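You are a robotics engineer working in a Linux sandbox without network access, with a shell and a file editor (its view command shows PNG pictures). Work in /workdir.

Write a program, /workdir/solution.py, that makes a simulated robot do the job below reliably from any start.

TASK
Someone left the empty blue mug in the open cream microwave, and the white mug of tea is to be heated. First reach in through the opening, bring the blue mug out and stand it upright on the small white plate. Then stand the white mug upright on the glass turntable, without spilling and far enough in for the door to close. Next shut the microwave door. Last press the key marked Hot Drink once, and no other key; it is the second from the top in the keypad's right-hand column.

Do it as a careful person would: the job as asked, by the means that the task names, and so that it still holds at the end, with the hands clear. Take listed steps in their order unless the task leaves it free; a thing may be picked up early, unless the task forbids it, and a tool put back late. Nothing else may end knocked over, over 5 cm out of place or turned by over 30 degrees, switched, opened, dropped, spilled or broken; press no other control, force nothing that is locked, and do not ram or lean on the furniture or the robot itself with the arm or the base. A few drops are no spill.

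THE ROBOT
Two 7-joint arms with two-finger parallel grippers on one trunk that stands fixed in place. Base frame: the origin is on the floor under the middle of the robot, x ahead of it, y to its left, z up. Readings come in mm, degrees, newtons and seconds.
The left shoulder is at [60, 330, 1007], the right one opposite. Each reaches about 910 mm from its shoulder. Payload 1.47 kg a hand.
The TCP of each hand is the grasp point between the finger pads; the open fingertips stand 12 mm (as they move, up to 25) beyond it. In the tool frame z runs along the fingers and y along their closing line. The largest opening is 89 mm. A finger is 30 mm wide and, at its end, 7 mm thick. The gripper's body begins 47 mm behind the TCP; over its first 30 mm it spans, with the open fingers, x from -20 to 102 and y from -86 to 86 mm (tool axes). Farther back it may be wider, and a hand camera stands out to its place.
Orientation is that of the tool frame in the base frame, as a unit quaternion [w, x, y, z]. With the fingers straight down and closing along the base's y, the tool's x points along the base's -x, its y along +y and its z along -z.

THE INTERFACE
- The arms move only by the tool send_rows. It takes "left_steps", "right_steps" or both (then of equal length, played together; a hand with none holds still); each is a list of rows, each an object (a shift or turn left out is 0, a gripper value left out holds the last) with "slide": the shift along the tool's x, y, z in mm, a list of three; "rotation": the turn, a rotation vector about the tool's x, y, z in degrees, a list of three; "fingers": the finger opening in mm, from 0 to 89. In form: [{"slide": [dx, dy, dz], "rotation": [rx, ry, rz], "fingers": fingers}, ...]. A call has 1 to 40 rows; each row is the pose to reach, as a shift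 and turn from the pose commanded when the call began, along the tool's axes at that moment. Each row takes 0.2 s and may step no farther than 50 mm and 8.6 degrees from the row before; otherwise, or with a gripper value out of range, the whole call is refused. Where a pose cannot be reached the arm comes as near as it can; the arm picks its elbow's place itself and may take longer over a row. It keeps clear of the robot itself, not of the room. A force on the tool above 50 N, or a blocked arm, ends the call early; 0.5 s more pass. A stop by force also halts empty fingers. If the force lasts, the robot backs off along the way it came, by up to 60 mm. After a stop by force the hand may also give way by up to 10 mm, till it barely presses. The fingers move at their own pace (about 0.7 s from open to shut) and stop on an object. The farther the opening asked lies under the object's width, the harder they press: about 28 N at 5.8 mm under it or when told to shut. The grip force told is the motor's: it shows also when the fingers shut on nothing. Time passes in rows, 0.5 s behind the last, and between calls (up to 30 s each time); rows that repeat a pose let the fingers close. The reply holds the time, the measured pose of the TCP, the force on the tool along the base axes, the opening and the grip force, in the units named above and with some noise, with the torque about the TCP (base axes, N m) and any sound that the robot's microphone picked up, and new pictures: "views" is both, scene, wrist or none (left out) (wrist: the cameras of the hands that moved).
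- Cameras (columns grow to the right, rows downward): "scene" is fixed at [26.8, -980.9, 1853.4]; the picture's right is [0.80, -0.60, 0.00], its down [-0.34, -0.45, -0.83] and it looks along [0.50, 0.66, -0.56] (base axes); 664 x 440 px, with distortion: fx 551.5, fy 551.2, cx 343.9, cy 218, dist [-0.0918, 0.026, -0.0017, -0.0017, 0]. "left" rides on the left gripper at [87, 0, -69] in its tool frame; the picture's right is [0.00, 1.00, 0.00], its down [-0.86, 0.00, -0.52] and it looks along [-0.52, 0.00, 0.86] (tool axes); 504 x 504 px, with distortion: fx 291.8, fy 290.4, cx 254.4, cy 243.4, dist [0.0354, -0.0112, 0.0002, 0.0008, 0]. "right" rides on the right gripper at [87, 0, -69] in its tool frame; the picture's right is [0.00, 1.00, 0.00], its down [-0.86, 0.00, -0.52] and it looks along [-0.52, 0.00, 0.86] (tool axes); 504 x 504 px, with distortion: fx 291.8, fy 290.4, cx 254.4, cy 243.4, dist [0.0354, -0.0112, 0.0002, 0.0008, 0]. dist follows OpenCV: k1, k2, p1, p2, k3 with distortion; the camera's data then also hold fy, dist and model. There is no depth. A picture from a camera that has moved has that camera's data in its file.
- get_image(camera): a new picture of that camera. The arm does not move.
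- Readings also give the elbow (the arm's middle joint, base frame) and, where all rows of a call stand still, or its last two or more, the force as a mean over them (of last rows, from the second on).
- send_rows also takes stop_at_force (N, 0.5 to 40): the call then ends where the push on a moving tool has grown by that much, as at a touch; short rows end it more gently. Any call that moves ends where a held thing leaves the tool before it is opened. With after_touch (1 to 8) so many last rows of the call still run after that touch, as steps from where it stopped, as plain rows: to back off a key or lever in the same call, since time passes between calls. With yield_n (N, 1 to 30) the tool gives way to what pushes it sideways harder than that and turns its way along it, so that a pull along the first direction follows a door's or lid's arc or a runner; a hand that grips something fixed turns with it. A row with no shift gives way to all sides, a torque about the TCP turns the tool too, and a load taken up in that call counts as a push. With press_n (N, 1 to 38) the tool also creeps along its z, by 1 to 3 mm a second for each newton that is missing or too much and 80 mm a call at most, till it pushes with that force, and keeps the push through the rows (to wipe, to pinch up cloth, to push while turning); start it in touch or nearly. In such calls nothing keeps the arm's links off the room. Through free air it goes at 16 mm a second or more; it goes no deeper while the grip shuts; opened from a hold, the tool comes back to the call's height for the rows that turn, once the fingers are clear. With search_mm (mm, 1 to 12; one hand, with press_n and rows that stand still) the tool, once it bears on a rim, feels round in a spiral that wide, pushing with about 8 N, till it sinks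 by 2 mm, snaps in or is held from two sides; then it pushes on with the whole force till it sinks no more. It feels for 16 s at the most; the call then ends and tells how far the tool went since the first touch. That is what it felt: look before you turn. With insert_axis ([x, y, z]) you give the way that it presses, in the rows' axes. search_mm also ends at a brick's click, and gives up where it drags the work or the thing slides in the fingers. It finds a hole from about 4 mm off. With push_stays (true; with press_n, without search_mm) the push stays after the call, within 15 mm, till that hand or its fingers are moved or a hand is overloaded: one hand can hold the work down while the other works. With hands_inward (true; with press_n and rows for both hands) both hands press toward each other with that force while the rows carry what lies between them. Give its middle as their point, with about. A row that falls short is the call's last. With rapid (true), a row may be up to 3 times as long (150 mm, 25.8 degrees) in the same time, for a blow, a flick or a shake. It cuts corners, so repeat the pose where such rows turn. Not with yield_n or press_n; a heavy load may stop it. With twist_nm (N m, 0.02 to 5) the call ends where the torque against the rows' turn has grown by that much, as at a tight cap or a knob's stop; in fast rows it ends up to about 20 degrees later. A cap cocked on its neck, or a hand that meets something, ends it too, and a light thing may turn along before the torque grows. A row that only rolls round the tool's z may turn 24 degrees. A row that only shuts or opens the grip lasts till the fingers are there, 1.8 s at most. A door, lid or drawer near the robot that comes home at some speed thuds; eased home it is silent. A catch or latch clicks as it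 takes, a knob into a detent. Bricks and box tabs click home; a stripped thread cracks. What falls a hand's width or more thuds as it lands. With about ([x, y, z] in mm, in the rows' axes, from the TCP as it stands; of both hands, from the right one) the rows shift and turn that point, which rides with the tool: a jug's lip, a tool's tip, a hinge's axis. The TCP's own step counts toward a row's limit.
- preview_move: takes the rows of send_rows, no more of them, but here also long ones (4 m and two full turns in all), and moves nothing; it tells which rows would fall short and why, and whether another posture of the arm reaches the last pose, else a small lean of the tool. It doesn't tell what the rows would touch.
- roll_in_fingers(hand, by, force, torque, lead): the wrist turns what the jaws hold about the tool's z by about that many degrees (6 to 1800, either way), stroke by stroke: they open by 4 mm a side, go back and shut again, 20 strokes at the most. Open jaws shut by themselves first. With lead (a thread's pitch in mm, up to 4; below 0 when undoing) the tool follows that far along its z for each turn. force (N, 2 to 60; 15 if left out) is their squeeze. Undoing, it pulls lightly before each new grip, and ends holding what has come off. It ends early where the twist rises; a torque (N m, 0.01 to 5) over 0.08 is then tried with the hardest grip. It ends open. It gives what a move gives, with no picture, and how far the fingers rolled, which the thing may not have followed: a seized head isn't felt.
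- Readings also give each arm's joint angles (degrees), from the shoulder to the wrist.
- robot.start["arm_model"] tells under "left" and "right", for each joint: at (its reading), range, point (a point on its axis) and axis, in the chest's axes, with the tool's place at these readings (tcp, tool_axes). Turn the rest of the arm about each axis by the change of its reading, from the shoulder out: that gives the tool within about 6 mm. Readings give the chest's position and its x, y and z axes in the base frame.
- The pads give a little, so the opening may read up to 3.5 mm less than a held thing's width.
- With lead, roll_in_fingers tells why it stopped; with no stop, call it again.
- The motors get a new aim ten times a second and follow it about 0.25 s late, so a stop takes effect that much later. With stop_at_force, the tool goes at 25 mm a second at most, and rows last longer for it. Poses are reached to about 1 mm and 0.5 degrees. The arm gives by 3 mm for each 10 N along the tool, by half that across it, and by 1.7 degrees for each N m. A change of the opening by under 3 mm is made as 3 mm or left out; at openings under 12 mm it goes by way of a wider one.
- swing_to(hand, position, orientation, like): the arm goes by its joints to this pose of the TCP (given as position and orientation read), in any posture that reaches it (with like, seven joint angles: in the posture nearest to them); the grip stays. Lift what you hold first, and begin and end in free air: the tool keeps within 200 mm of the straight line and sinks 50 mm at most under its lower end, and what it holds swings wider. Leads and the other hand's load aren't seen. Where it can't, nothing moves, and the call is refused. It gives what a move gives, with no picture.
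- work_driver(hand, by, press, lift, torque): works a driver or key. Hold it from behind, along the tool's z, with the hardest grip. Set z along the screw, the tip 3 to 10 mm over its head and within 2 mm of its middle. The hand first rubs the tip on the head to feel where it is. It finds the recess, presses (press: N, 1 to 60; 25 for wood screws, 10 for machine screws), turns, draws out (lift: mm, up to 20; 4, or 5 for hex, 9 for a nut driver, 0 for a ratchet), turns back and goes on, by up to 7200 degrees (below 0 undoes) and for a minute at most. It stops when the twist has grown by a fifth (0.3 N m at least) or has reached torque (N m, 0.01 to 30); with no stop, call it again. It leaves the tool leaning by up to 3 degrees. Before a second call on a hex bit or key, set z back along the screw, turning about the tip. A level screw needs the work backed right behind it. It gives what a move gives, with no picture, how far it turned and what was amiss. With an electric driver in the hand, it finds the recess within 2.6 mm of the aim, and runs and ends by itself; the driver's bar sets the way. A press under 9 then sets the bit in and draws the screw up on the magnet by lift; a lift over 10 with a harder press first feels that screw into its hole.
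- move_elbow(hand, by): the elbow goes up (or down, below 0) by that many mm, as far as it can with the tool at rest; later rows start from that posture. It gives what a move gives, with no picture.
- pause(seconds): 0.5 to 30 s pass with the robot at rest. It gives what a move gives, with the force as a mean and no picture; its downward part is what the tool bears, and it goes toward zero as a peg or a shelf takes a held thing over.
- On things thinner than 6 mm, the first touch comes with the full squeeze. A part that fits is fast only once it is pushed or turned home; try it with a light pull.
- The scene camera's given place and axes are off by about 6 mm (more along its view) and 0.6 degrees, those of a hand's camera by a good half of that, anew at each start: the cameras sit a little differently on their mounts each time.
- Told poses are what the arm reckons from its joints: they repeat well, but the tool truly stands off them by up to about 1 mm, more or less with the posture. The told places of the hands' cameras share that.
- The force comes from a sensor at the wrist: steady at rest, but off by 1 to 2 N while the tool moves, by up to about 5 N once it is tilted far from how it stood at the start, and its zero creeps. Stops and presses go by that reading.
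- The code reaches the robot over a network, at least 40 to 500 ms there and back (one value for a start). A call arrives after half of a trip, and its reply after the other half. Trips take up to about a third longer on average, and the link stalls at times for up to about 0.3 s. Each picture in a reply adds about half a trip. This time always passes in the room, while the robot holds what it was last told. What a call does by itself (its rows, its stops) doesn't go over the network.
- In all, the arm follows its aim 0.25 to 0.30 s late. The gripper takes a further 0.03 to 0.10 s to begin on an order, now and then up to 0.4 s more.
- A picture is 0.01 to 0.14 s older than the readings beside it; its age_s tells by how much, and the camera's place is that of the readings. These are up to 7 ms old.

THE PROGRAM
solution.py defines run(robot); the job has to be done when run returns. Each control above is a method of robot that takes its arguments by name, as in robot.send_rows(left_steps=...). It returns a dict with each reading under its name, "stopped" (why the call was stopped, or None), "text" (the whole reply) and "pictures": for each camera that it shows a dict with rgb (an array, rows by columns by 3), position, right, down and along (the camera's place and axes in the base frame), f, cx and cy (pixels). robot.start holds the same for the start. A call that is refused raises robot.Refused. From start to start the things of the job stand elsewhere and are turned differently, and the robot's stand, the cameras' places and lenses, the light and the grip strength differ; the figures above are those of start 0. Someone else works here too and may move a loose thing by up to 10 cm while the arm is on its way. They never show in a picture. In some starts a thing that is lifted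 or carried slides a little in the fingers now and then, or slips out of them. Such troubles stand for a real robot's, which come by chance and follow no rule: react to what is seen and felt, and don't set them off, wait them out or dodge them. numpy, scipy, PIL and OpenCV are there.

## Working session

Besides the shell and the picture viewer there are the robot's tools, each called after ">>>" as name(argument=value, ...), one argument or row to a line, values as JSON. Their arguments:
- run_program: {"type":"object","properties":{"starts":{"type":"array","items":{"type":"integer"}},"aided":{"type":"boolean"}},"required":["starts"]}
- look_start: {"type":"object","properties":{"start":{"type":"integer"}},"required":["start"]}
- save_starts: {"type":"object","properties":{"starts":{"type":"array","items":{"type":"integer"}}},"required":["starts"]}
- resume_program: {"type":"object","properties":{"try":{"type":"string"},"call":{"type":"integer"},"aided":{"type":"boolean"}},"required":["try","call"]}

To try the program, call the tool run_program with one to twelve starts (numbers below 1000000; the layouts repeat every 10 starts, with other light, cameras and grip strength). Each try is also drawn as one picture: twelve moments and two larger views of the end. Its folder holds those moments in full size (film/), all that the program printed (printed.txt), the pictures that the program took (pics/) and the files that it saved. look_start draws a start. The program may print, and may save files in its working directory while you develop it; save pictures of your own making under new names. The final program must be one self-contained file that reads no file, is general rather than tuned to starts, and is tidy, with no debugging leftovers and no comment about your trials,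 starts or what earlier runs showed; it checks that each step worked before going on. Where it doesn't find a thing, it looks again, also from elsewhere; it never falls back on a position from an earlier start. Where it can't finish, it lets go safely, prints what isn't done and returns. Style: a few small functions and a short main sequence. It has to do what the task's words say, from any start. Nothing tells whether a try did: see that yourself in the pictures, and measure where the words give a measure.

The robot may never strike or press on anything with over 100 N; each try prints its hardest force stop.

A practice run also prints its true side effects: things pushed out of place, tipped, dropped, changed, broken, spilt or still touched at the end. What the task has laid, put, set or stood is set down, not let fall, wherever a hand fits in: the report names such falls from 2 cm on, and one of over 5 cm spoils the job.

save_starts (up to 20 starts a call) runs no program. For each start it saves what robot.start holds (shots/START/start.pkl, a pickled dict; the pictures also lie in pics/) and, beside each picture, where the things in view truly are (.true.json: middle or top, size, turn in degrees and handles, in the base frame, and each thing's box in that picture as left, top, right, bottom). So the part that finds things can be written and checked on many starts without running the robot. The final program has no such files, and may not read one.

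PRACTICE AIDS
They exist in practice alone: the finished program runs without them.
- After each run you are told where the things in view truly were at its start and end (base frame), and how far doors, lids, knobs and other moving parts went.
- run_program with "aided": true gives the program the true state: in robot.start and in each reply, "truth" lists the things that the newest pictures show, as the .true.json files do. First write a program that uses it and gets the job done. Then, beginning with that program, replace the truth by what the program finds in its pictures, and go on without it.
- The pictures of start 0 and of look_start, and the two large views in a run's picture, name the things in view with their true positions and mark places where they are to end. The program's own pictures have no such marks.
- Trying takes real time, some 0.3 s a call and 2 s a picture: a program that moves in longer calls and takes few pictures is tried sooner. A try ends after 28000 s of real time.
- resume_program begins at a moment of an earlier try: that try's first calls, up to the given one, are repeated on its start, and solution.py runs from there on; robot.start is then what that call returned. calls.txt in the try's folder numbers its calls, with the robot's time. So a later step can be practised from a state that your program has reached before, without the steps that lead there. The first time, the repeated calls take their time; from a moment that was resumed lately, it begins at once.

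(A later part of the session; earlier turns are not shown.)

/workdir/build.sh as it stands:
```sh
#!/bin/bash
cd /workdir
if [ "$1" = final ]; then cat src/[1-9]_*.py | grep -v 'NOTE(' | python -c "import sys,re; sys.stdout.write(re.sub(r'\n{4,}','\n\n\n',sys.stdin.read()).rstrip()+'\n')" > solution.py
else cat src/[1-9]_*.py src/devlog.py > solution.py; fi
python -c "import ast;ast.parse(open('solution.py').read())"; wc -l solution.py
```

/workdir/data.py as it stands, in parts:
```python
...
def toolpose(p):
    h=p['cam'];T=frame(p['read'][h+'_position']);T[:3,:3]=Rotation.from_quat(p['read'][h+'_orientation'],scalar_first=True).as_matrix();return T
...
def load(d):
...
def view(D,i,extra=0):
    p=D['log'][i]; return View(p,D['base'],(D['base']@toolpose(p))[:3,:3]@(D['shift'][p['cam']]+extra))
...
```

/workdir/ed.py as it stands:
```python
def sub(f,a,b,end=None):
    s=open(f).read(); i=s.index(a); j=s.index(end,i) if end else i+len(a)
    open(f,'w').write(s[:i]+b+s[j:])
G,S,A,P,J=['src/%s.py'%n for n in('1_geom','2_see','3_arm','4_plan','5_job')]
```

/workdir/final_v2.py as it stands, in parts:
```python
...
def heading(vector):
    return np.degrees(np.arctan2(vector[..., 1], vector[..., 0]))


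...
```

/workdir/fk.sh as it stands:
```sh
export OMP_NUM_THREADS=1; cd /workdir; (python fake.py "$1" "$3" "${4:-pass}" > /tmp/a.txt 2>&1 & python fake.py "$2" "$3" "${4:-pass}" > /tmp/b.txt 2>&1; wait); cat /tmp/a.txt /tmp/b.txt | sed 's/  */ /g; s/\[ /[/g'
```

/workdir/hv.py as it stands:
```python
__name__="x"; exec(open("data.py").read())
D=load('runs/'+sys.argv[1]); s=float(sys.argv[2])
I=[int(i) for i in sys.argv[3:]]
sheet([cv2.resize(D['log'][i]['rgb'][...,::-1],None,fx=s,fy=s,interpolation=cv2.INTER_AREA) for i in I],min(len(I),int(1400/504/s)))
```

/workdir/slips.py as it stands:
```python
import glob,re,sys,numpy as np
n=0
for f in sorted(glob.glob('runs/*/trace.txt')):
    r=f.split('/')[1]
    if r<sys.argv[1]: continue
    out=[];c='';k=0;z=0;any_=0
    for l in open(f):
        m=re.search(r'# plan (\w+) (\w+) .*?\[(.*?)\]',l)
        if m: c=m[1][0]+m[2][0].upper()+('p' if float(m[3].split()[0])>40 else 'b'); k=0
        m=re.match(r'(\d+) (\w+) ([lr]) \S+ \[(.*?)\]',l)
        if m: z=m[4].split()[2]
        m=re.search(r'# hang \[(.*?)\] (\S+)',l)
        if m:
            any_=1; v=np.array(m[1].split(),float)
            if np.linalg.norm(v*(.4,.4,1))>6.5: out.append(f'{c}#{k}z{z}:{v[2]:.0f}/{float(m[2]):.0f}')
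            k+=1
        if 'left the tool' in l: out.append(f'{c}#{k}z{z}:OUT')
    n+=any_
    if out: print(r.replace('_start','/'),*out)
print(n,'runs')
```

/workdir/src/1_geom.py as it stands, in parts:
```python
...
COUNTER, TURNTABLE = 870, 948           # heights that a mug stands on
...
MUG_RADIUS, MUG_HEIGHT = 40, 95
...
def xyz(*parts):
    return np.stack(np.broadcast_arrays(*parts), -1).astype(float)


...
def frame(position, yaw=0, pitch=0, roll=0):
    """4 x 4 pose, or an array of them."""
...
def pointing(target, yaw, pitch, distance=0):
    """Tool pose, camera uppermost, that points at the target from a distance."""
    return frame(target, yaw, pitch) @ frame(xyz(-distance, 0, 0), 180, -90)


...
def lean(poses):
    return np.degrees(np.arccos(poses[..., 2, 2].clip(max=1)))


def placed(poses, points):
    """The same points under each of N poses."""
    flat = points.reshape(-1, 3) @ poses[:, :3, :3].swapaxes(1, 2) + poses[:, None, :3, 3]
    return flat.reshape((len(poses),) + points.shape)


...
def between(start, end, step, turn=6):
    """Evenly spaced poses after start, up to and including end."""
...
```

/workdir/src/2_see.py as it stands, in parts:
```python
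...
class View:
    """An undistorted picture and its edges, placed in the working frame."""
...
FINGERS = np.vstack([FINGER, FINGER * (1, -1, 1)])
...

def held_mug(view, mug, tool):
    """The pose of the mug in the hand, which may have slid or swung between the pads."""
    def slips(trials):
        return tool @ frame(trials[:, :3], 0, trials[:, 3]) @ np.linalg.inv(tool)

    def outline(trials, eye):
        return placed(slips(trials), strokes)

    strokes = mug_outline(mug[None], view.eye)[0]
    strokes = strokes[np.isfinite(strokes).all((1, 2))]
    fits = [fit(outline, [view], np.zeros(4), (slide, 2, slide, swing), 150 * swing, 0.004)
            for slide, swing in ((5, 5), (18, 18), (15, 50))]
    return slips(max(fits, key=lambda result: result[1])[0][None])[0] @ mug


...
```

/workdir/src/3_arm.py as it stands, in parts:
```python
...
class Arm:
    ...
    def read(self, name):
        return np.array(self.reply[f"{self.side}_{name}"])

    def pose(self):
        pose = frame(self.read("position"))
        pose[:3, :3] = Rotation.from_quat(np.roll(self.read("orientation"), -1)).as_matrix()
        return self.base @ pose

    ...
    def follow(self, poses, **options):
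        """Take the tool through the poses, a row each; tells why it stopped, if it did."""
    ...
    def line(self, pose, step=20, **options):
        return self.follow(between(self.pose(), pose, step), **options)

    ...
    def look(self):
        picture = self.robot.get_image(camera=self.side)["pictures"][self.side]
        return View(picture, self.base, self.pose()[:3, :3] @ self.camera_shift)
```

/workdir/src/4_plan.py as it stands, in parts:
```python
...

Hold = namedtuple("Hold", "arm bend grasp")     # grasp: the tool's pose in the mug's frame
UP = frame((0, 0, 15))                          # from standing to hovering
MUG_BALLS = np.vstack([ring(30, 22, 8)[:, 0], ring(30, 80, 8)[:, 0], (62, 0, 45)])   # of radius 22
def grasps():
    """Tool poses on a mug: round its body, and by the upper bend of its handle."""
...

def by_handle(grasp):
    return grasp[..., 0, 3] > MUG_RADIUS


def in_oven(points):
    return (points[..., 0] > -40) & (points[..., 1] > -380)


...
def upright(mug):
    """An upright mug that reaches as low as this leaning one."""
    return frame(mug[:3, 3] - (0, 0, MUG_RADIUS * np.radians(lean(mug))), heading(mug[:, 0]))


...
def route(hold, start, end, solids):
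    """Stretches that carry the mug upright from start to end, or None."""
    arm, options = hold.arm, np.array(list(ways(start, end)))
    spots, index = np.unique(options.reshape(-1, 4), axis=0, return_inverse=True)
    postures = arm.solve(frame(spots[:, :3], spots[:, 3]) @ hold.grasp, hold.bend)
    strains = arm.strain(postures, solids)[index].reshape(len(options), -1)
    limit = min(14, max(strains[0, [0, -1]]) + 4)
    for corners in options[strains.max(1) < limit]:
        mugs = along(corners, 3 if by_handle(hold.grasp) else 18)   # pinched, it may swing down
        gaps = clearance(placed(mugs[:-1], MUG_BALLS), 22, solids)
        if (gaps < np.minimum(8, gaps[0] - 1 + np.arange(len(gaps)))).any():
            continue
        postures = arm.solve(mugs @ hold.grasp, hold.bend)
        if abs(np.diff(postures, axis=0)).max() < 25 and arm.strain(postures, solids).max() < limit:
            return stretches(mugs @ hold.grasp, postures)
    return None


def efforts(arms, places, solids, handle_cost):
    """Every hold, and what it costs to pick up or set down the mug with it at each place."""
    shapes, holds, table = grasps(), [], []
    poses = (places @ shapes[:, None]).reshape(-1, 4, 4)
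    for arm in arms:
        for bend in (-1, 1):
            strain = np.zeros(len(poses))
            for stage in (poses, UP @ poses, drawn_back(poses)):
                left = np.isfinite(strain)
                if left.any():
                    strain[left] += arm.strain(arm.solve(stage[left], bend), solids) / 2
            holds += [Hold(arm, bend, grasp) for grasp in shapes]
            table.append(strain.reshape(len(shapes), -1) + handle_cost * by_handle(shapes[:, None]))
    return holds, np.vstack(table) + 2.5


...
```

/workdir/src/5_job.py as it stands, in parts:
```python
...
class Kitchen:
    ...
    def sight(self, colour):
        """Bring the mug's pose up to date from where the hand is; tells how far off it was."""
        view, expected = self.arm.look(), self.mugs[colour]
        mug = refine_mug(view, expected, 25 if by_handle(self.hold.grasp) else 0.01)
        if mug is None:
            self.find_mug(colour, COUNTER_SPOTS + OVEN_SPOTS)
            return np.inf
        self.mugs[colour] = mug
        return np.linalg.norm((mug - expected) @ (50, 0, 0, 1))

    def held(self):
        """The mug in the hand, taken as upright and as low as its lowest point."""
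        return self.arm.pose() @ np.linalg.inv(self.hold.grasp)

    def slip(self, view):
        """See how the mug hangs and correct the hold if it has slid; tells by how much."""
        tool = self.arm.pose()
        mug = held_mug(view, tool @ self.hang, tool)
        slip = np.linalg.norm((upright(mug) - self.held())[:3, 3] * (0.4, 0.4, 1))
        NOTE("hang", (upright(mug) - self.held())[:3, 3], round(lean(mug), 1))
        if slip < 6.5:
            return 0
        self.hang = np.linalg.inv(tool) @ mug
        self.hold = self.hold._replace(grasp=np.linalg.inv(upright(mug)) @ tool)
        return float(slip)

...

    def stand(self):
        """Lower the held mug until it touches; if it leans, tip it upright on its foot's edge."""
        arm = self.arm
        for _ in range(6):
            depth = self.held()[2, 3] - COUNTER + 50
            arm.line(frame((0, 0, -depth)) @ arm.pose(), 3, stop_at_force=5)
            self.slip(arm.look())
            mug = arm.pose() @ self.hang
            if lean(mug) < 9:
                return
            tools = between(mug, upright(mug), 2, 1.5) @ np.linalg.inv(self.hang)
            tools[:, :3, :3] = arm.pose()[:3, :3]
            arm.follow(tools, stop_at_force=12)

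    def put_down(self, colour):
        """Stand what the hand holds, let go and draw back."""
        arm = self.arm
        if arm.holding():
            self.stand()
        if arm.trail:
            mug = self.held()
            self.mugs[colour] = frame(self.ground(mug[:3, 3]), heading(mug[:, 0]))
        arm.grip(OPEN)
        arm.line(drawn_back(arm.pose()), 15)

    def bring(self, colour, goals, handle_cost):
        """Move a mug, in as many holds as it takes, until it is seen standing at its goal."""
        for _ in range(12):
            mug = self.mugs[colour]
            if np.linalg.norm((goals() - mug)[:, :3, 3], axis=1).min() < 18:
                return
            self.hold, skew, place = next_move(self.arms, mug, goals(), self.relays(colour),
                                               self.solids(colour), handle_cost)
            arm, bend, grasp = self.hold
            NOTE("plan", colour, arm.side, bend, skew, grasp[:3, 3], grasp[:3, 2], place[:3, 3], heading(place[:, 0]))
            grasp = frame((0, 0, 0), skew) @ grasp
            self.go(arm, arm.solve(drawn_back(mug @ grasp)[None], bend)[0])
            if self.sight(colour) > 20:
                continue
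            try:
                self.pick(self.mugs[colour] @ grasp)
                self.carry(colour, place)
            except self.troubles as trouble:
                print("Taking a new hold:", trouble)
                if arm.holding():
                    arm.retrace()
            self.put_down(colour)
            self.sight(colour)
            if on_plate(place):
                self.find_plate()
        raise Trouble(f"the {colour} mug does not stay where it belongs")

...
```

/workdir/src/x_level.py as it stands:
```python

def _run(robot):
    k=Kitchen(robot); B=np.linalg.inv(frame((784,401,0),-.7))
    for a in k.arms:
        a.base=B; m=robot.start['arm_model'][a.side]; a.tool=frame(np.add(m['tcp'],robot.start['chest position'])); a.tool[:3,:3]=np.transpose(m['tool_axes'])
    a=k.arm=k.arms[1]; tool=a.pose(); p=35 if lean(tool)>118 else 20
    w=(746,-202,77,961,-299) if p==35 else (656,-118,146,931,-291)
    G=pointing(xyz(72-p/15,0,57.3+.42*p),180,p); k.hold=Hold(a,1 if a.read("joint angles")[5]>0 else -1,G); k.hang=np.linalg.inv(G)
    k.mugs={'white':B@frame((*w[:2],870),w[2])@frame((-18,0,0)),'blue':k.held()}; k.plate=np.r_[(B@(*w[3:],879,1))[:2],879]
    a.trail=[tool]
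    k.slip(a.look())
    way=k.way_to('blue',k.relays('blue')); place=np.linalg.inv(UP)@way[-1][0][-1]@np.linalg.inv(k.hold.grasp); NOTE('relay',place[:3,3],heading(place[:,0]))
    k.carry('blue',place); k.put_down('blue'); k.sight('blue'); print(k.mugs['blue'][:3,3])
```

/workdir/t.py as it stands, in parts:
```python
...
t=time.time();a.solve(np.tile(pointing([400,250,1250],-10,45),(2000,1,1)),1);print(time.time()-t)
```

```bash
cd /workdir && d=runs/033_start300; grep -v 'fit ' $d/trace.txt | awk '/plan/{n++} n>=1' | sed 's/  */ /g' | cut -c1-150 | head -60; python slips.py 0; rm -f viz/a.png; python hv.py 033_start300 0.5 9 12 13 14 15
```

```text
 # plan blue left -1 0 [71. 0. 63.6] [-1. 0. -0.3] [-115. -330. 870.] 180.0
28 send_ l 69.1 [ 595 -134 1110] [ 29 15 10 107 -18 -3 34] F [ 0.1 -0.1 -0.3] w 88.8 0.1 
 # drift [-16. 0. 12. 0. -37. -1. 32.] 
29 swing l 70.9 [ 595 -134 1110] [ 44 14 -1 107 20 -3 1] F [ 0.5 0.2 -0.1] w 88.8 0.0 
30 send_ l 73.2 [ 591 81 1096] [ 61 -1 -22 132 52 -28 -31] F [-0.1 0. 0.2] w 88.8 0.0 
 # drift [ 22. -0. -22. -0. 1. 0. -2.] 
31 swing l 74.6 [ 592 81 1096] [ 61 -1 -22 132 52 -28 -31] F [-0.1 -0.4 -0.2] w 88.8 0.0 
32 send_ l 76.8 [ 698 199 1032] [ 55 35 -28 104 81 -42 -40] F [-0.2 0. 0.2] w 88.8 0.0 
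 # drift [ 23. 3. -28. 1. 7. 11. 5.] 
33 swing l 78.3 [ 697 200 1032] [ 33 32 0 102 74 -53 -45] F [-0.6 0.1 0.1] w 88.8 0.1 
34 PIC 7 l
35 send_ l 80.9 [ 698 201 1031] [ 33 32 0 102 74 -53 -45] F [-0.4 -0.3 0.1] w 88.8 0.1 
36 send_ l 84.7 [ 766 227 1012] [ 28 42 -3 88 73 -47 -48] F [-0.2 -0.1 0.4] w 88.8 0.1 
37 send_ l 86.5 [ 765 226 1011] [ 28 42 -3 88 73 -46 -48] F [ 0. -0.6 0.2] w 13.7 26.2 
38 send_ l 88.0 [ 766 226 1027] [ 29 41 -3 87 75 -46 -51] F [-0.3 0. -2.8] w 13.7 27.0 
39 PIC 8 l ('m', 814, 244, 1012, -159, 0)
 # hang [-0.9 0.3 0.1] 0.5
40 send_ l 92.7 [ 716 226 1049] [ 30 31 -2 101 73 -49 -48] F [-0.3 0.2 -2.8] w 13.7 26.6 
41 PIC 9 l ('m', 763, 244, 1034, -159, 0)
 # hang [-0.6 0.4 0.2] 0.6
42 send_ l 96.3 [ 677 227 1052] [ 32 24 -1 111 72 -52 -43] F [0. 0. 0.1] w 0.0 16.8 stopped in row 3 (left hand): the held thing left the tool; the co
43 send_ l 97.9 [ 677 227 1052] [ 32 24 -1 111 72 -52 -43] F [-0.1 -0.1 0. ] w 88.8 0.1 
44 send_ l 99.9 [ 609 201 1072] [ 36 16 3 120 78 -58 -45] F [-0.1 0. 0. ] w 88.8 0.1 
45 PIC 10 l ('m', 602, 143, 901, 144, 89)
46 send_ l 103.6 [591 232 971] [ 28 18 0 145 40 -62 -11] F [-0.1 0.3 0.2] w 88.8 0.2 
47 PIC 11 l
48 send_ l 107.4 [534 283 988] [ 12 4 -10 164 -8 -63 2] F [ 0.1 -0.4 -0.2] w 88.8 0.1 
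 # drift [ 10. -0. -10. -0. -1. 0. 1.] 
49 swing l 108.6 [534 283 987] [ 12 4 -10 164 -8 -63 2] F [ 0.1 -0.2 -0.1] w 88.8 0.1 
50 PIC 12 l
51 send_ l 113.3 [ 552 129 1168] [ 22 -18 -1 147 -2 -28 7] F [ 0.6 -0.5 0.3] w 88.8 0.1 
52 send_ l 115.7 [ 468 -47 1100] [ 45 -13 -3 129 -6 18 8] F [ 0.1 -0.1 -0.3] w 88.8 0.1 
53 PIC 13 l
54 send_ l 119.5 [ 506 -80 1138] [46 3 -3 98 -1 50 3] F [ 0.1 0. -0.2] w 88.8 0.0 
55 PIC 14 l
56 send_ l 123.8 [ 626 -150 1118] [ 49 26 -8 76 -16 39 23] F [ 0. -0.2 -0.6] w 88.8 0.0 
57 send_ l 125.5 [ 702 -211 1069] [ 51 48 -15 56 -20 28 39] F [-0.1 0.1 -0.6] w 88.8 0.1 
 # drift [ 8. 0. -15. 1. 17. -3. -8.] 
58 swing l 126.8 [ 702 -211 1068] [ 43 48 0 54 -37 30 46] F [-0.1 0.1 -0.1] w 88.8 0.0 
59 PIC 15 l
60 send_ l 130.3 [ 725 -220 1010] [ 48 55 -17 56 -49 14 69] F [-0.1 -0.5 -0.4] w 88.8 0.0 
 # drift [ 8. 0. -17. 2. 18. -6. -6.] 
61 swing l 131.6 [ 725 -220 1011] [ 41 55 -2 54 -66 19 74] F [0. 0. 0.1] w 88.8 0.1 
62 PIC 16 l
63 send_ l 135.8 [ 578 -218 1082] [ 27 28 26 85 -42 25 34] F [-0.5 0.1 0.3] w 88.8 0.1 
 # drift [-21. 3. 26. -2. -22. 5. 13.] 
64 swing l 137.3 [ 577 -219 1083] [ 47 26 0 86 -20 20 21] F [ 0.1 0. -0.4] w 88.8 0.1 
65 send_ l 139.0 [ 444 -179 1099] [ 33 3 20 112 12 21 -17] F [ 0.3 -0.2 -0.2] w 88.8 0.0 
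 # drift [-20. 0. 20. 0. -3. -0. 2.] 
66 swing l 140.4 [ 444 -180 1100] [ 52 3 1 112 15 21 -20] F [ 0.3 -0.3 -0.2] w 88.8 0.0 
67 PIC 17 l
68 send_ l 144.9 [ 466 -223 1137] [ 53 20 0 74 5 56 -10] F [ 0. -0.2 -0.6] w 88.8 0.1 
69 PIC 18 l
70 send_ l 149.2 [ 485 -40 1138] [ 47 -7 -5 109 -6 46 4] F [-0.2 -0.2 -0.1] w 88.8 0.0 
71 send_ l 151.2 [ 460 111 1100] [ 35 -33 -5 145 -22 25 26] F [-0.1 -0.2 -0.2] w 88.8 0.1 
72 PIC 19 l
73 send_ l 155.0 [ 507 93 1138] [ 40 -17 -9 117 -10 50 15] F [-0.2 0.1 0. ] w 88.8 0.0 
 # drift [11. 0. -9. -1. -4. 1. 3.] 
74 swing l 156.3 [ 507 93 1138] [ 30 -16 0 117 -6 50 12] F [-0.3 -0.1 -0.1] w 88.8 0.1 
75 PIC 20 l
011/19 bRp#3z1063:-8/4 wLb#1z959:-8/2
012/7 bRp#0z1058:-23/12 wRb#1z962:-8/13 wRb#2z967:5/16 wRb#5z965:-47/15
014/19 bRp#1z1064:-6/4
014/20 bRb#0z980:-17/0 wLb#3z983:-8/0
014/21 bLp#3z950:-10/5
014/28 bLp#4z1061:-6/6
017/19 wLb#1z942:-20/1 wLb#4z1014:-7/0 wLb#1z939:-7/1
017/21 bLp#3z950:-8/3 wLb#1z942:-21/0
017/22 bLp#3z950:-7/3 bRb#4z1066:-6/3 wRb#3z959:-10/2
017/25 bRp#5z966:-9/5
017/27 bLp#1z1020:-9/5 bLp#2z1018:-58/26
017/28 bLp#2z1056:-15/9
020/31 bLp#4z979:-7/5
020/36 bRp#1z1053:-32/16 bRp#3z1002:-9/7 bRp#4z1030:-11/6 wRb#0z959:-6/5
020/39 bRp#5z1024:-10/6
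021/100 wLb#0z962:-16/0 wLb#1z936:-21/1
021/102 wLb#1z934:-20/0 wLb#2z932:-9/0
021/107 bRp#1z1054:-67/38 bRp#2z1017:-10/16 bRp#1z1074:OUT
021/109 bRp#2z1051:-6/4 wLb#5z1031:-10/1
022/107 bRp#5z1053:-7/4 wRb#1z962:-13/4
022/27 bRp#8z1007:-7/3
022/36 bRp#3z1054:-8/5 wRb#0z958:-6/5
022/7 bRp#2z1000:-54/26 bRp#3z1006:7/3 bRp#8z1005:-7/4
023/7 bRp#8z1007:-8/4 wRb#4z964:-19/0 wLb#1z942:-20/1 wLb#2z958:-17/1
024/111 bLp#3z1001:-9/5
024/113 bRb#2z988:-5/7 wLb#5z1032:-8/0
024/116 wRb#0z959:-5/6
024/119 bRp#8z1053:-8/5
024/125 bLp#4z949:-10/6
026/205 #0z0:-64/33 #1z1009:-41/32
027/205 #0z0:-63/34 #1z1019:-7/40 #3z1008:5/30 #4z994:16/16 #5z972:25/1
028/107 #0z0:-69/39
029/7 #0z0:-53/25
030/107 #0z0:-73/42 #3z993:8/28 #4z960:35/6
031/7 #0z0:-53/25 #3z956:32/6
033/300 bLp#2z1052:OUT
58 runs
```

View /workdir/viz/a.png

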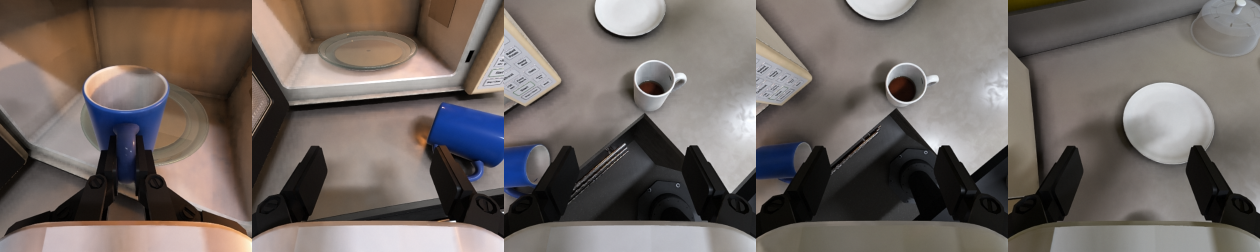

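```bash
cd /workdir && cat > t11.py <<'E'
__name__="x"; exec(open("data.py").read()); import json,time
np.set_printoptions(precision=1,suppress=True)
_fit=fit
def fit(*a,**k):
    r=_fit(*a,**k); print(r[0],round(r[1],2),end=' | '); return r
D=load('runs/022_start7'); q=D['log'][10]; print()
C=lambda q:np.block([[np.array([q['right'],q['down'],q['along']]).T,np.array(q['position'])[:,None]],[0,0,0,1]]); X=np.linalg.inv(C(q))@toolpose(q)
def pic(r,n):
    f=glob.glob(f'runs/{r}/pics/{n}_*.json')[0]; q=json.load(open(f)); q['rgb']=cv2.imread(f[:-4]+'png')[...,::-1]; q.setdefault('f',q.get('fx')); return q
for n in ('088','090','094','097','136','138','140','161','163','165','168','171','173','175','209','211'):
    q=pic('032_start300',n); tool=C(q)@X; p=round(lean(tool)-90)
    G=pointing((0,0,74),180 if n[:2] in('13','14') else 215,p)
    print(n,p,end=' '); held_mug(View(q,np.eye(4)),tool@np.linalg.inv(G),tool); print()
E
python t11.py | tail -16
```

```text
088 72 [ 7.9 -1.6 -3.6  0.2] 0.52 | [ 7.9 -1.6 -3.5  0.3] 0.52 | [ 7.8 -1.6 -3.5  0.2] 0.52 | 
090 72 [ 7.7 -1.5 -3.7 -0.3] 0.52 | [ 7.7 -1.6 -3.6 -0.2] 0.52 | [ 7.8 -1.6 -3.7 -0.2] 0.52 | 
094 72 [ 7.6 -1.5 -3.8 -0.7] 0.54 | [ 7.6 -1.5 -3.8 -0.7] 0.54 | [ 7.7 -1.5 -3.9 -0.6] 0.54 | 
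097 72 [ 7.6 -1.6 -3.9 -0.7] 0.52 | [ 7.6 -1.6 -3.8 -0.7] 0.52 | [ 7.6 -1.6 -3.8 -0.7] 0.52 | 
136 72 [-1.9 -1.5  5.7 -0.2] 0.48 | [-1.8 -1.5  5.6 -0.3] 0.48 | [-1.8 -1.4  5.6 -0.1] 0.48 | 
138 72 [-1.9 -1.  10.  -9.7] 0.33 | [-9.7 -1.4 27.8 -7.3] 0.4 | [-6.1 -1.2 17.7 -9.5] 0.4 | 
140 72 [-1.5 -1.   6.4 -8. ] 0.35 | [-7.1 -1.8 27.2 -4.1] 0.4 | [-6.2 -1.1 17.8 -9.9] 0.41 | 
161 72 [ 7.9 -1.5 -2.5 -0.1] 0.49 | [ 7.9 -1.5 -2.6 -0.1] 0.49 | [ 7.9 -1.5 -2.5 -0. ] 0.49 | 
163 72 [ 7.9 -1.7 -2.6 -0.2] 0.57 | [ 7.9 -1.6 -2.7 -0.1] 0.56 | [ 8.7 -1.7 -4.6 -0.3] 0.58 | 
165 72 [ 6.9 -1.6 -0.4  0.2] 0.49 | [ 7.8 -1.6 -2.6 -0.2] 0.53 | [ 7.8 -1.6 -2.6 -0.2] 0.54 | 
168 72 [ 6.2 -1.5 -0.4  1.7] 0.65 | [ 6.2 -1.5 -0.4  1.6] 0.65 | [ 6.3 -1.6 -0.4  1.7] 0.65 | 
171 72 [ 6.2 -1.5 -0.3  1.6] 0.63 | [ 6.2 -1.5 -0.3  1.7] 0.63 | [ 6.3 -1.5 -0.3  1.7] 0.63 | 
173 72 [ 6.1 -1.5 -0.3  1.7] 0.61 | [ 6.1 -1.5 -0.3  1.7] 0.6 | [ 6.1 -1.5 -0.3  1.7] 0.61 | 
175 72 [ 6.  -1.5 -0.3  1.5] 0.53 | [ 6.  -1.4 -0.2  1.5] 0.53 | [ 6.  -1.5 -0.2  1.5] 0.53 | 
209 55 [ 8.4 -1.4  2.2 -4. ] 0.39 | [ 8.7 -1.6 -0.5  2.6] 0.49 | [ 8.6 -1.5 -0.5  2.5] 0.49 | 
211 55 [ 8.7 -1.5 -0.5  2.5] 0.49 | [ 8.9 -1.5 -0.6  2.7] 0.49 | [ 9.4 -1.5  1.1  6.8] 0.48 | 
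```

```bash
cd /workdir && ls runs/032_start300/pics/*.png | head -5; sed -n 80,113p runs/032_start300/calls.txt | tr '\n' ';'; sed -i '/^for n in/,$d' t11.py && cp t11.py t11h.py && cat >> t11.py <<'E'
fs=sorted(glob.glob('runs/032_start300/pics/*.png'))
sh={}
for f in fs[:2]:
    n=f.split('/')[-1][:3]; q=pic('032_start300',n); tool=C(q)@X
    sh[f.split('_')[-1][0]]=-fit(lambda s,e: placed(tool@frame(s),FINGERS),[View(q,np.eye(4))],np.zeros(3),(10,10,10))[0]; print(f)
for yaw in (145,215):
  hang=np.linalg.inv(pointing((0,0,74),yaw,72))
  for n in ('088','090','094','161','163'):
    q=pic('032_start300',n); tool=C(q)@X
    print(n,yaw,end=' '); m=held_mug(View(q,np.eye(4),tool[:3,:3]@sh['r']),tool@hang,tool); print(lean(m))
E
python t11.py | tail -12; cat runs/032_start300/printed.txt
```

```text
runs/032_start300/pics/000_left.png
runs/032_start300/pics/000_right.png
runs/032_start300/pics/000_scene.png
runs/032_start300/pics/007_right.png
runs/032_start300/pics/015_left.png
80 185.5 s send_rows;81 186.9 s send_rows;82 187.2 s get_image;83 191.8 s send_rows;84 193.2 s send_rows;85 193.5 s get_image;86 197.0 s send_rows;87 199.0 s send_rows;88 201.5 s send_rows;89 201.7 s get_image;90 206.1 s send_rows;91 207.8 s send_rows;92 208.1 s get_image;93 211.8 s send_rows;94 212.1 s get_image;95 216.6 s send_rows;96 218.8 s send_rows;97 220.0 s swing_to;98 220.2 s get_image;99 232.7 s send_rows;100 234.5 s send_rows;101 238.1 s send_rows;102 239.5 s swing_to;103 241.9 s send_rows;104 242.2 s get_image;105 244.1 s send_rows;106 247.9 s send_rows;107 250.0 s send_rows;108 251.5 s send_rows;109 251.8 s get_image;110 254.6 s send_rows;111 254.8 s get_image;112 258.3 s send_rows;113 258.5 s get_image;[-1.9 -1.5  5.9] 0.76 | runs/032_start300/pics/000_left.png
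[-1.9 -1.5  5.9] 0.76 | runs/032_start300/pics/000_right.png
088 145 [ 9.8  0.1 -9.4  0.3] 0.47 | [ 9.8  0.1 -9.4  0.3] 0.47 | [ 9.8  0.1 -9.5  0.2] 0.47 | 0.0
090 145 [ 9.5  0.2 -9.1 -0.2] 0.46 | [ 9.6  0.2 -9.4 -0.2] 0.46 | [ 9.6  0.2 -9.4 -0.3] 0.46 | 0.21935520049791274
094 145 [ 9.4  0.3 -9.6 -0.7] 0.48 | [ 9.4  0.4 -9.5 -0.7] 0.48 | [ 9.4  0.3 -9.6 -0.6] 0.48 | 0.0
161 145 [ 9.7  0.  -8.5 -0.1] 0.48 | [ 9.7  0.  -8.5 -0.1] 0.48 | [ 9.6 -0.1 -8.4 -0.1] 0.47 | 0.0
163 145 [ 9.6 -0.  -8.3 -0.1] 0.56 | [ 9.7 -0.  -8.3 -0.1] 0.56 | [ 9.7  0.  -8.4 -0.1] 0.56 | 0.0
088 215 [ 9.7 -0.1 -9.5  0.1] 0.5 | [ 9.7 -0.1 -9.5  0.1] 0.5 | [ 9.7 -0.1 -9.5  0.2] 0.5 | 0.0
090 215 [ 9.6 -0.  -9.5 -0.2] 0.49 | [ 9.6 -0.  -9.6 -0.3] 0.49 | [ 9.6 -0.1 -9.6 -0.2] 0.49 | 0.2453539821856232
094 215 [ 9.4 -0.  -9.7 -0.7] 0.51 | [ 9.4  0.1 -9.6 -0.7] 0.51 | [ 9.5  0.1 -9.7 -0.6] 0.5 | 0.0
161 215 [ 9.7  0.1 -8.4 -0.1] 0.47 | [ 9.7  0.1 -8.4 -0.1] 0.47 | [ 9.7  0.  -8.4 -0.1] 0.47 | 0.0
163 215 [ 9.8 -0.  -8.5 -0.1] 0.56 | [ 9.7 -0.1 -8.4 -0.2] 0.56 | [ 9.8 -0.1 -8.5 -0.1] 0.56 | 0.0
Taking a new hold: the mug did not come up with the hand
```

```bash
cd /workdir && sed -i 's/fs\[:2\]/fs[3:5]/' t11.py && python t11.py | tail -12
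```

```text
[ 6.6 -1.4 -3.4] 0.69 | runs/032_start300/pics/007_right.png
[-1.8 -1.5  5.9] 0.64 | runs/032_start300/pics/015_left.png
088 145 [0.8 0.3 0.5 0.3] 0.52 | [0.7 0.3 0.5 0.2] 0.51 | [0.7 0.3 0.5 0.2] 0.51 | 0.0
090 145 [ 0.5  0.3  0.7 -0.1] 0.51 | [ 0.5  0.3  0.7 -0.2] 0.51 | [ 0.6  0.3  0.5 -0.2] 0.51 | 0.18052225561666652
094 145 [ 0.7  0.3 -0.2 -0.7] 0.53 | [ 0.7  0.3 -0.3 -0.7] 0.53 | [ 0.6  0.4 -0.1 -0.7] 0.53 | 0.0
161 145 [ 1.1 -0.   0.8 -0.2] 0.51 | [ 1.1  0.   0.8 -0.2] 0.51 | [ 1.2 -0.   0.8 -0.2] 0.51 | 0.0
163 145 [ 1.  -0.1  1.  -0.3] 0.61 | [ 1.  -0.1  1.  -0.3] 0.6 | [ 1.  -0.2  0.9 -0.3] 0.6 | 0.3106105184162148
088 215 [ 1.1 -0.1 -0.1  0.1] 0.52 | [ 1.1 -0.1 -0.   0.2] 0.52 | [ 1.1 -0.2 -0.1  0.1] 0.52 | 0.0
090 215 [ 1.  -0.1 -0.2 -0.3] 0.53 | [ 1.  -0.1 -0.2 -0.4] 0.52 | [ 0.5  0.2  0.7 -0.1] 0.52 | 0.2866523553936137
094 215 [ 0.8 -0.  -0.2 -0.7] 0.54 | [ 0.8  0.1 -0.2 -0.6] 0.54 | [ 0.8  0.1 -0.3 -0.7] 0.54 | 0.0
161 215 [ 0.9  0.2  1.2 -0.2] 0.52 | [ 1.   0.2  1.1 -0.1] 0.52 | [ 0.9  0.2  1.1 -0.2] 0.52 | 0.0
163 215 [ 1.  -0.2  0.9 -0.3] 0.6 | [ 1.  -0.2  1.  -0.3] 0.6 | [ 1.1 -0.3  0.9 -0.3] 0.6 | 0.3249777626721436
```

```bash
cd /workdir && cp t11h.py t11.py && cat >> t11.py <<'E'
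fit=_fit; sh=-np.array([6.6,-1.4,-3.4]); rng=np.random.default_rng(1)
for n in ('088','161','175'):
  q=pic('032_start300',n); tool=C(q)@X
  for yaw in (145,215,145,215,145,215):
    hang=np.linalg.inv(pointing((0,0,74),yaw,72))
    m=held_mug(View(q,np.eye(4),tool[:3,:3]@(sh+rng.normal(0,.5,3))),tool@hang,tool); print(n,yaw,round(lean(m),1),round(lean(tool@hang),1),(m-tool@hang)[:3,3],end=' | ')
  print()
for f in sorted(glob.glob('runs/032_start300/pics/*.json'))[18:30]+sorted(glob.glob('runs/032_start300/pics/*.json'))[36:50]:
    n=f.split('/')[-1][:3]; q=pic('032_start300',n); t=C(q)@X; print(n,t[:3,3],round(lean(t),1),round(heading(t[:,2])))
E
python t11.py | tail -29; grep -n "def held_mug" -A16 final_v2.py | tail -5; cat data.py | head -12
```

```text
088 145 0.0 0.0 [ 1.6  0.2 -0.3] | 088 215 0.0 0.0 [ 0.7  0.  -0. ] | 088 145 0.0 0.0 [ 1.2  0.  -0.4] | 088 215 0.0 0.0 [1.1 0.9 0.2] | 088 145 0.0 0.0 [ 0.9  0.2 -0.1] | 088 215 0.0 0.0 [1.1 0.9 0.7] | 
161 145 0.0 0.0 [ 0.5  0.6 -0.5] | 161 215 0.0 0.0 [ 1.4 -0.1 -1.3] | 161 145 38.4 0.0 [23.4 15.4 21.1] | 161 215 0.0 0.0 [ 0.9  0.3 -1. ] | 161 145 0.0 0.0 [1.5 1.7 0.1] | 161 215 0.0 0.0 [ 2.1  0.9 -0.8] | 
175 145 1.1 0.0 [ 2.   1.1 -3.4] | 175 215 1.1 0.0 [ 2.2  0.8 -2.9] | 175 145 1.2 0.0 [ 2.3  0.7 -3.2] | 175 215 1.2 0.0 [ 2.4  0.2 -2.9] | 175 145 1.1 0.0 [ 2.6 -0.1 -3.4] | 175 215 1.2 0.0 [ 2.  -0.2 -3. ] | 
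082 [ 596.8  110.2 1014.2] 162.3 34
088 [612.7 122.9 957.2] 161.9 34
090 [613.2 123.2 942.5] 162.0 34
094 [627.1 132.9 942.5] 161.5 34
097 [633.4 137.2 942.4] 161.5 34
101 [644.2 145.2 942.2] 161.2 34
104 [657.9 154.5 942.4] 160.8 35
108 [670.4 163.6 942.4] 160.5 35
112 [ 653.8  152.3 1009.3] 160.3 35
116 [ 482.7   15.2 1099.7] 135.1 39
118 [ 545.2   57.8 1100.1] 135.2 40
123 [ 628.9 -321.2 1108.3] 135.1 0
155 [ 594.1  113.3 1013.5] 162.3 36
161 [613.  125.5 957.6] 162.0 35
163 [ 613.1  109.9 1060.8] 162.3 34
165 [ 611.4  -24.8 1061.5] 161.9 25
168 [ 642.5 -144.8 1047.1] 162.3 17
171 [ 729.3 -248.  1012.3] 162.0 10
173 [ 795.  -324.5  967. ] 162.1 4
175 [ 795.5 -325.2  953. ] 162.1 4
179 [ 815.4 -323.5  951.8] 161.6 5
182 [ 836.3 -321.5  952.2] 161.1 5
185 [ 845.5 -320.2  952. ] 160.4 5
189 [ 845.  -320.4  951.9] 160.7 5
192 [ 845.6 -320.1  951.9] 160.7 5
196 [ 820.2 -321.8 1022.1] 160.9 5
290-    return slips(max(fits, key=lambda result: result[1])[0][None])[0] @ mug
291-
292-
293-def search_mug(view, colour, centre, reach):
294-    """The pose of an upright mug of that colour near the centre, or None."""
import pickle,glob,sys
exec(open('src/1_geom.py').read()); exec(open('src/2_see.py').read())
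import dev
from vis import draw
def toolpose(p):
    h=p['cam'];T=frame(p['read'][h+'_position']);T[:3,:3]=Rotation.from_quat(p['read'][h+'_orientation'],scalar_first=True).as_matrix();return T
YAW=-0.7
def load(d):
    D=pickle.load(open(d+'/log.pkl','rb')); n=int(d.split('start')[1]); o,y=dev.frame(n)
    D['base']=np.linalg.inv(frame(o,y+YAW)); D['n']=n; D['shift']={}
    for h in('left','right'):
        P=[p for p in D['log'] if p['cam']==h and p['read'][h+'_gripper_width']>88][:4]
```

```bash
cd /workdir && cat > e_tmp.py <<'E'
from ed import *
sub(S,"def held_mug(view, mug, tool):","def held_mug(view, mug, tool, pinched):")
sub(S,"for slide, swing in ((5, 5), (18, 18), (15, 50))]","for slide, swing in [(5, 5), (18, 18)] + [(15, 50)] * pinched]")
sub(P,'Hold = namedtuple("Hold", "arm bend grasp")     # grasp: the tool\'s pose in the mug\'s frame','Hold = namedtuple("Hold", "arm bend grasp pinched")     # grasp: the tool\'s pose in the mug\'s frame')
sub(P,'UP = frame((0, 0, 15))                          #','UP = frame((0, 0, 15))                                  #')
sub(P,'def by_handle(grasp)','',end='def in_oven')
sub(P,'3 if by_handle(hold.grasp) else 18)   # pinched, it may swing down','3 if hold.pinched else 18)    # by its handle, it may swing down')
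sub(P,'''    shapes, holds, table = grasps(), [], []
''','''    shapes, holds, table = grasps(), [], []
    pinched = shapes[:, 0, 3] > MUG_RADIUS
''')
sub(P,'[Hold(arm, bend, grasp) for grasp in shapes]','[Hold(arm, bend, *kind) for kind in zip(shapes, pinched.tolist())]')
sub(P,'handle_cost * by_handle(shapes[:, None]))','handle_cost * pinched[:, None])')
sub(J,'25 if by_handle(self.hold.grasp) else','25 if self.hold.pinched else')
sub(J,'held_mug(view, tool @ self.hang, tool)','held_mug(view, tool @ self.hang, tool, self.hold.pinched)')
sub(J,'arm, bend, grasp = self.hold','arm, bend, grasp, _ = self.hold')
sub(J,'    def stand(self):','''    def lower(self):
        depth = self.held()[2, 3] - COUNTER + 50
        self.arm.line(frame((0, 0, -depth)) @ self.arm.pose(), 3, stop_at_force=5)

    def stand(self):
        """Lower the mug till it touches; if it has swung in a pinch, tip it up on its foot's edge."""
        arm, before = self.arm, 90
        self.lower()
        while self.hold.pinched:
            self.slip(arm.look())
            mug = arm.pose() @ self.hang
            if not 9 < lean(mug) < before - 3:
                return
            tools = between(mug, upright(mug), 2, 1.5) @ np.linalg.inv(self.hang)
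            tools[:, :3, :3], before = arm.pose()[:3, :3], lean(mug)
            arm.follow(tools, stop_at_force=12)
            self.lower()

'''.replace("Lower the mug till it touches; if it has swung in a pinch, tip it up on its foot's edge.","Lower the mug till it touches; if it has swung, tip it upright on its foot's edge."),end='    def put_down')
E
python e_tmp.py; grep -n "by_handle\|Hold(\|held_mug" src/*.py fake.py plantest.py pt.py | grep -v x_; sed -i 's/Hold(a,1 if a.read("joint angles")\[5\]>0 else -1,G)/Hold(a,1 if a.read("joint angles")[5]>0 else -1,G,True)/' src/x_level.py
cp t11h.py t12.py; cat >> t12.py <<'E'
fit=_fit
import re
from multiprocessing import Pool
def one(d):
    D=load(d); out=[]; n=0; G=None
    for l in open(d+'/trace.txt'):
        m=re.search(r'# plan \w+ \w+ .*?\[(.*?)\]',l)
        if m:
            g=np.array(m[1].split(),float); p=round((g[2]-57.3)/.42); G=pointing(xyz(72-p/15,0,57.3+.42*p),180,p) if g[0]>40 else None
        m=re.match(r'\d+ PIC (\d+)',l)
        if m and G is not None:
            i=int(m[1]); q=D['log'][i]
            if not 8<q['read'][q['cam']+'_gripper_width']<20: continue
            tool=D['base']@toolpose(q); v=view(D,i); n+=1
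            a,b=[lean(held_mug(v,tool@np.linalg.inv(G),tool,w)) for w in (False,True)]
            if abs(a-b)>2: out.append((i,round(a),round(b)))
    return d[5:],n,out
with Pool(2) as P: R=P.map(one,sorted(glob.glob('runs/02[14]_*')))
print(); print(sum(r[1] for r in R),[r for r in R if r[2]])
E
OMP_NUM_THREADS=1 timeout 570 python t12.py | tail -1
```

```text
src/2_see.py:155:def held_mug(view, mug, tool, pinched):
src/4_plan.py:109:            holds += [Hold(arm, bend, *kind) for kind in zip(shapes, pinched.tolist())]
src/5_job.py:150:        mug = held_mug(view, tool @ self.hang, tool, self.hold.pinched)
fake.py:36:                if w==0 and np.linalg.norm(G[:3,3])<110: s.held=(h,near,G); w=13.6 if by_handle(np.linalg.inv(G)) else 77
fake.py:57:def held_mug(v,m,t): return m
pt.py:15:            print('(%d)'%cnt if cnt else '',c[0],h.arm.side[0].upper(),'p' if by_handle(h.grasp) else 'b',round(np.degrees(np.arcsin(-h.grasp[2,2]))),'s%d'%s if s else '','h%d'%h.grasp[2,3] if h.grasp[2,3]<55 else '',sep='',end=' ')
[ 1.8  3.7 -1.9] 0.54 | [ 0.8  1.5 -1.2] 0.54 | Traceback (most recent call last):
  File "/workdir/t12.py", line 27, in <module>
    with Pool(2) as P: R=P.map(one,sorted(glob.glob('runs/02[14]_*')))
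                         ~~~~~^^^^^^^^^^^^^^^^^^^^^^^^^^^^^^^^^^^^^^^^
    return self._map_async(func, iterable, mapstar, chunksize).get()
           ~~~~~~~~~~~~~~~~~~~~~~~~~~~~~~~~~~~~~~~~~~~~~~~~~~~~~~~^^
    raise self._value
    put(task)
    ~~~^^^^^^
    self._send_bytes(_ForkingPickler.dumps(obj))
                     ~~~~~~~~~~~~~~~~~~~~~^^^^^
    cls(buf, protocol).dump(obj)
    ~~~~~~~~~~~~~~~~~~~~~~~^^^^^
_pickle.PicklingError: Can't pickle <function one at 0x7f9e3b997880>: import of module 'x' failed
```

```bash
cd /workdir && sed -i 's/by_handle(np.linalg.inv(G))/np.linalg.inv(G)[0,3]>40/; s/def held_mug(v,m,t)/def held_mug(v,m,t,p)/' fake.py && sed -i 's/by_handle(h.grasp)/h.pinched/' pt.py && sed -i 's/^import re$/import re; __name__="__main__"/' t12.py && OMP_NUM_THREADS=1 timeout 570 python t12.py | tail -1
```

```text
201 [('021_start107', 9, [(18, 2, 39)])]
```

```bash
cd /workdir && timeout 500 bash fk.sh 0 7 "[0]" 2>&1 | tail -4; ./build.sh && cat src/x_level.py >> solution.py
```

```text
0 bLp15[-115 -330] d31 d27 bRb72[71 -773] .wRb90[-165 -638] .wLb10[125 -217] d22 d37 d21 gap 15 left [69. -217. 1022.] t 273 hops 17 cpu 53
7 d23 bLp10[-115 -250] bRp20[155 -690] wRb72[-115 -570] wLb10[125 -192] d32 gap 8 left [82. -192. 1023.] t 302 hops 22 cpu 49
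1046 solution.py
```

>>> resume_program(
  try="025_start205",
  call=78,
  aided=true,
)

```text
start 205: the program ran to its end; ended at 196 s after 15 calls; force stops 0; side effects: none; picture: runs/034_start205/film.png
truly, at the start (base frame, mm): mug middle [863.0, 194.0, 996.0], turned -160.0 degrees; side plate middle [961.0, -299.0, 880.0], turned 107.0 degrees; mug middle [746.0, -202.0, 917.0], turned 77.0 degrees; microwave door middle [587.0, 397.0, 1039.0], turned to 90.0 degrees (shut 0.0, open 100.0); hot drink key middle [764.0, -67.0, 1068.0], slid to -0.0 (shut 0.0, open 1.0); reheat key middle [764.0, -67.0, 1094.0], slid to -0.0 (shut 0.0, open 1.0); power level key middle [765.0, -30.0, 1096.0], slid to -0.0 (shut 0.0, open 1.0)
truly, at the end (base frame, mm): mug middle [650.0, -84.0, 917.0], turned 138.0 degrees; side plate middle [961.0, -299.0, 880.0], turned 107.0 degrees; mug middle [746.0, -202.0, 917.0], turned 77.0 degrees; microwave turntable top [942.0, 207.0, 948.0], turned -90.0 degrees; microwave door middle [587.0, 397.0, 1039.0], turned to 90.0 degrees (shut 0.0, open 100.0); hot drink key middle [764.0, -67.0, 1068.0], slid to -0.0 (shut 0.0, open 1.0); timer key middle [765.0, -16.0, 1014.0], slid to -0.0 (shut 0.0, open 1.0); seven key middle [765.0, -16.0, 1035.0], slid to -0.0 (shut 0.0, open 1.0); zero key middle [765.0, -30.0, 1014.0], slid to -0.0 (shut 0.0, open 1.0); defrost key middle [765.0, -30.0, 992.0], slid to -0.0 (shut 0.0, open 1.0); add thirty seconds key middle [765.0, -20.0, 972.0], slid to -0.0 (shut 0.0, open 1.0); eight key middle [765.0, -30.0, 1035.0], slid to -0.0 (shut 0.0, open 1.0); clock key middle [764.0, -44.0, 1014.0], slid to -0.0 (shut 0.0, open 1.0); four key middle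 [765.0, -16.0, 1056.0], slid to -0.0 (shut 0.0, open 1.0); nine key middle [764.0, -44.0, 1035.0], slid to -0.0 (shut 0.0, open 1.0); keep warm key middle [764.0, -41.0, 972.0], slid to -0.0 (shut 0.0, open 1.0)
truly, parts that move: microwave door turns from 0 (shut) to 100 (open) degrees: 90 at the start, 90 to 90 on the way, 90 at the end; hot drink key slides from 0 (shut) to 1 (open) mm: -0 at the start, -0 to -0 on the way, -0 at the end; reheat key slides from 0 (shut) to 1 (open) mm: -0 at the start, -0 to -0 on the way, -0 at the end; power level key slides from 0 (shut) to 1 (open) mm: -0 at the start, -0 to -0 on the way, -0 at the end; clock key slides from 0 (shut) to 1 (open) mm: -0 at the start, -0 to -0 on the way, -0 at the end; zero key slides from 0 (shut) to 1 (open) mm: -0 at the start, -0 to -0 on the way, -0 at the end; ready meal key slides from 0 (shut) to 1 (open) mm: -0 at the start, -0 to -0 on the way, -0 at the end; baked potato key slides from 0 (shut) to 1 (open) mm: -0 at the start, -0 to -0 on the way, -0 at the end
[-115.  -496.2  870. ]
```

```bash
cd /workdir && d=$(ls -d runs/* | tail -1); echo $d; grep -E 'PIC|hang' $d/trace.txt | cut -c1-60; ./build.sh final; awk 'length>100' solution.py
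```

```text
runs/034_start205
1 PIC 0 r ('m', 627, -64, 937, 146, 33) ('s', 961, -299, 880
   # hang [-44.2  32.3 -63.8] 33.1
3 PIC 1 r ('m', 623, -61, 948, 145, 39)
   # hang [-6.4  3.9 -8.7] 37.6
5 PIC 2 r ('m', 622, -62, 958, 145, 39)
   # hang [-0.5 -0.   0.2] 38.0
7 PIC 3 r ('m', 671, -99, 954, 139, 39)
   # hang [-1.   0.5 -0.3] 38.1
9 PIC 4 r ('m', 670, -99, 938, 139, 39)
   # hang [-0.2 -0.2 -0.2] 37.5
12 PIC 5 r ('m', 642, -74, 919, 138, 10)
   # hang [ 51.3 -45.2  55.1] 7.1
15 PIC 6 r ('m', 650, -84, 917, 138, 0)
1002 solution.py
```

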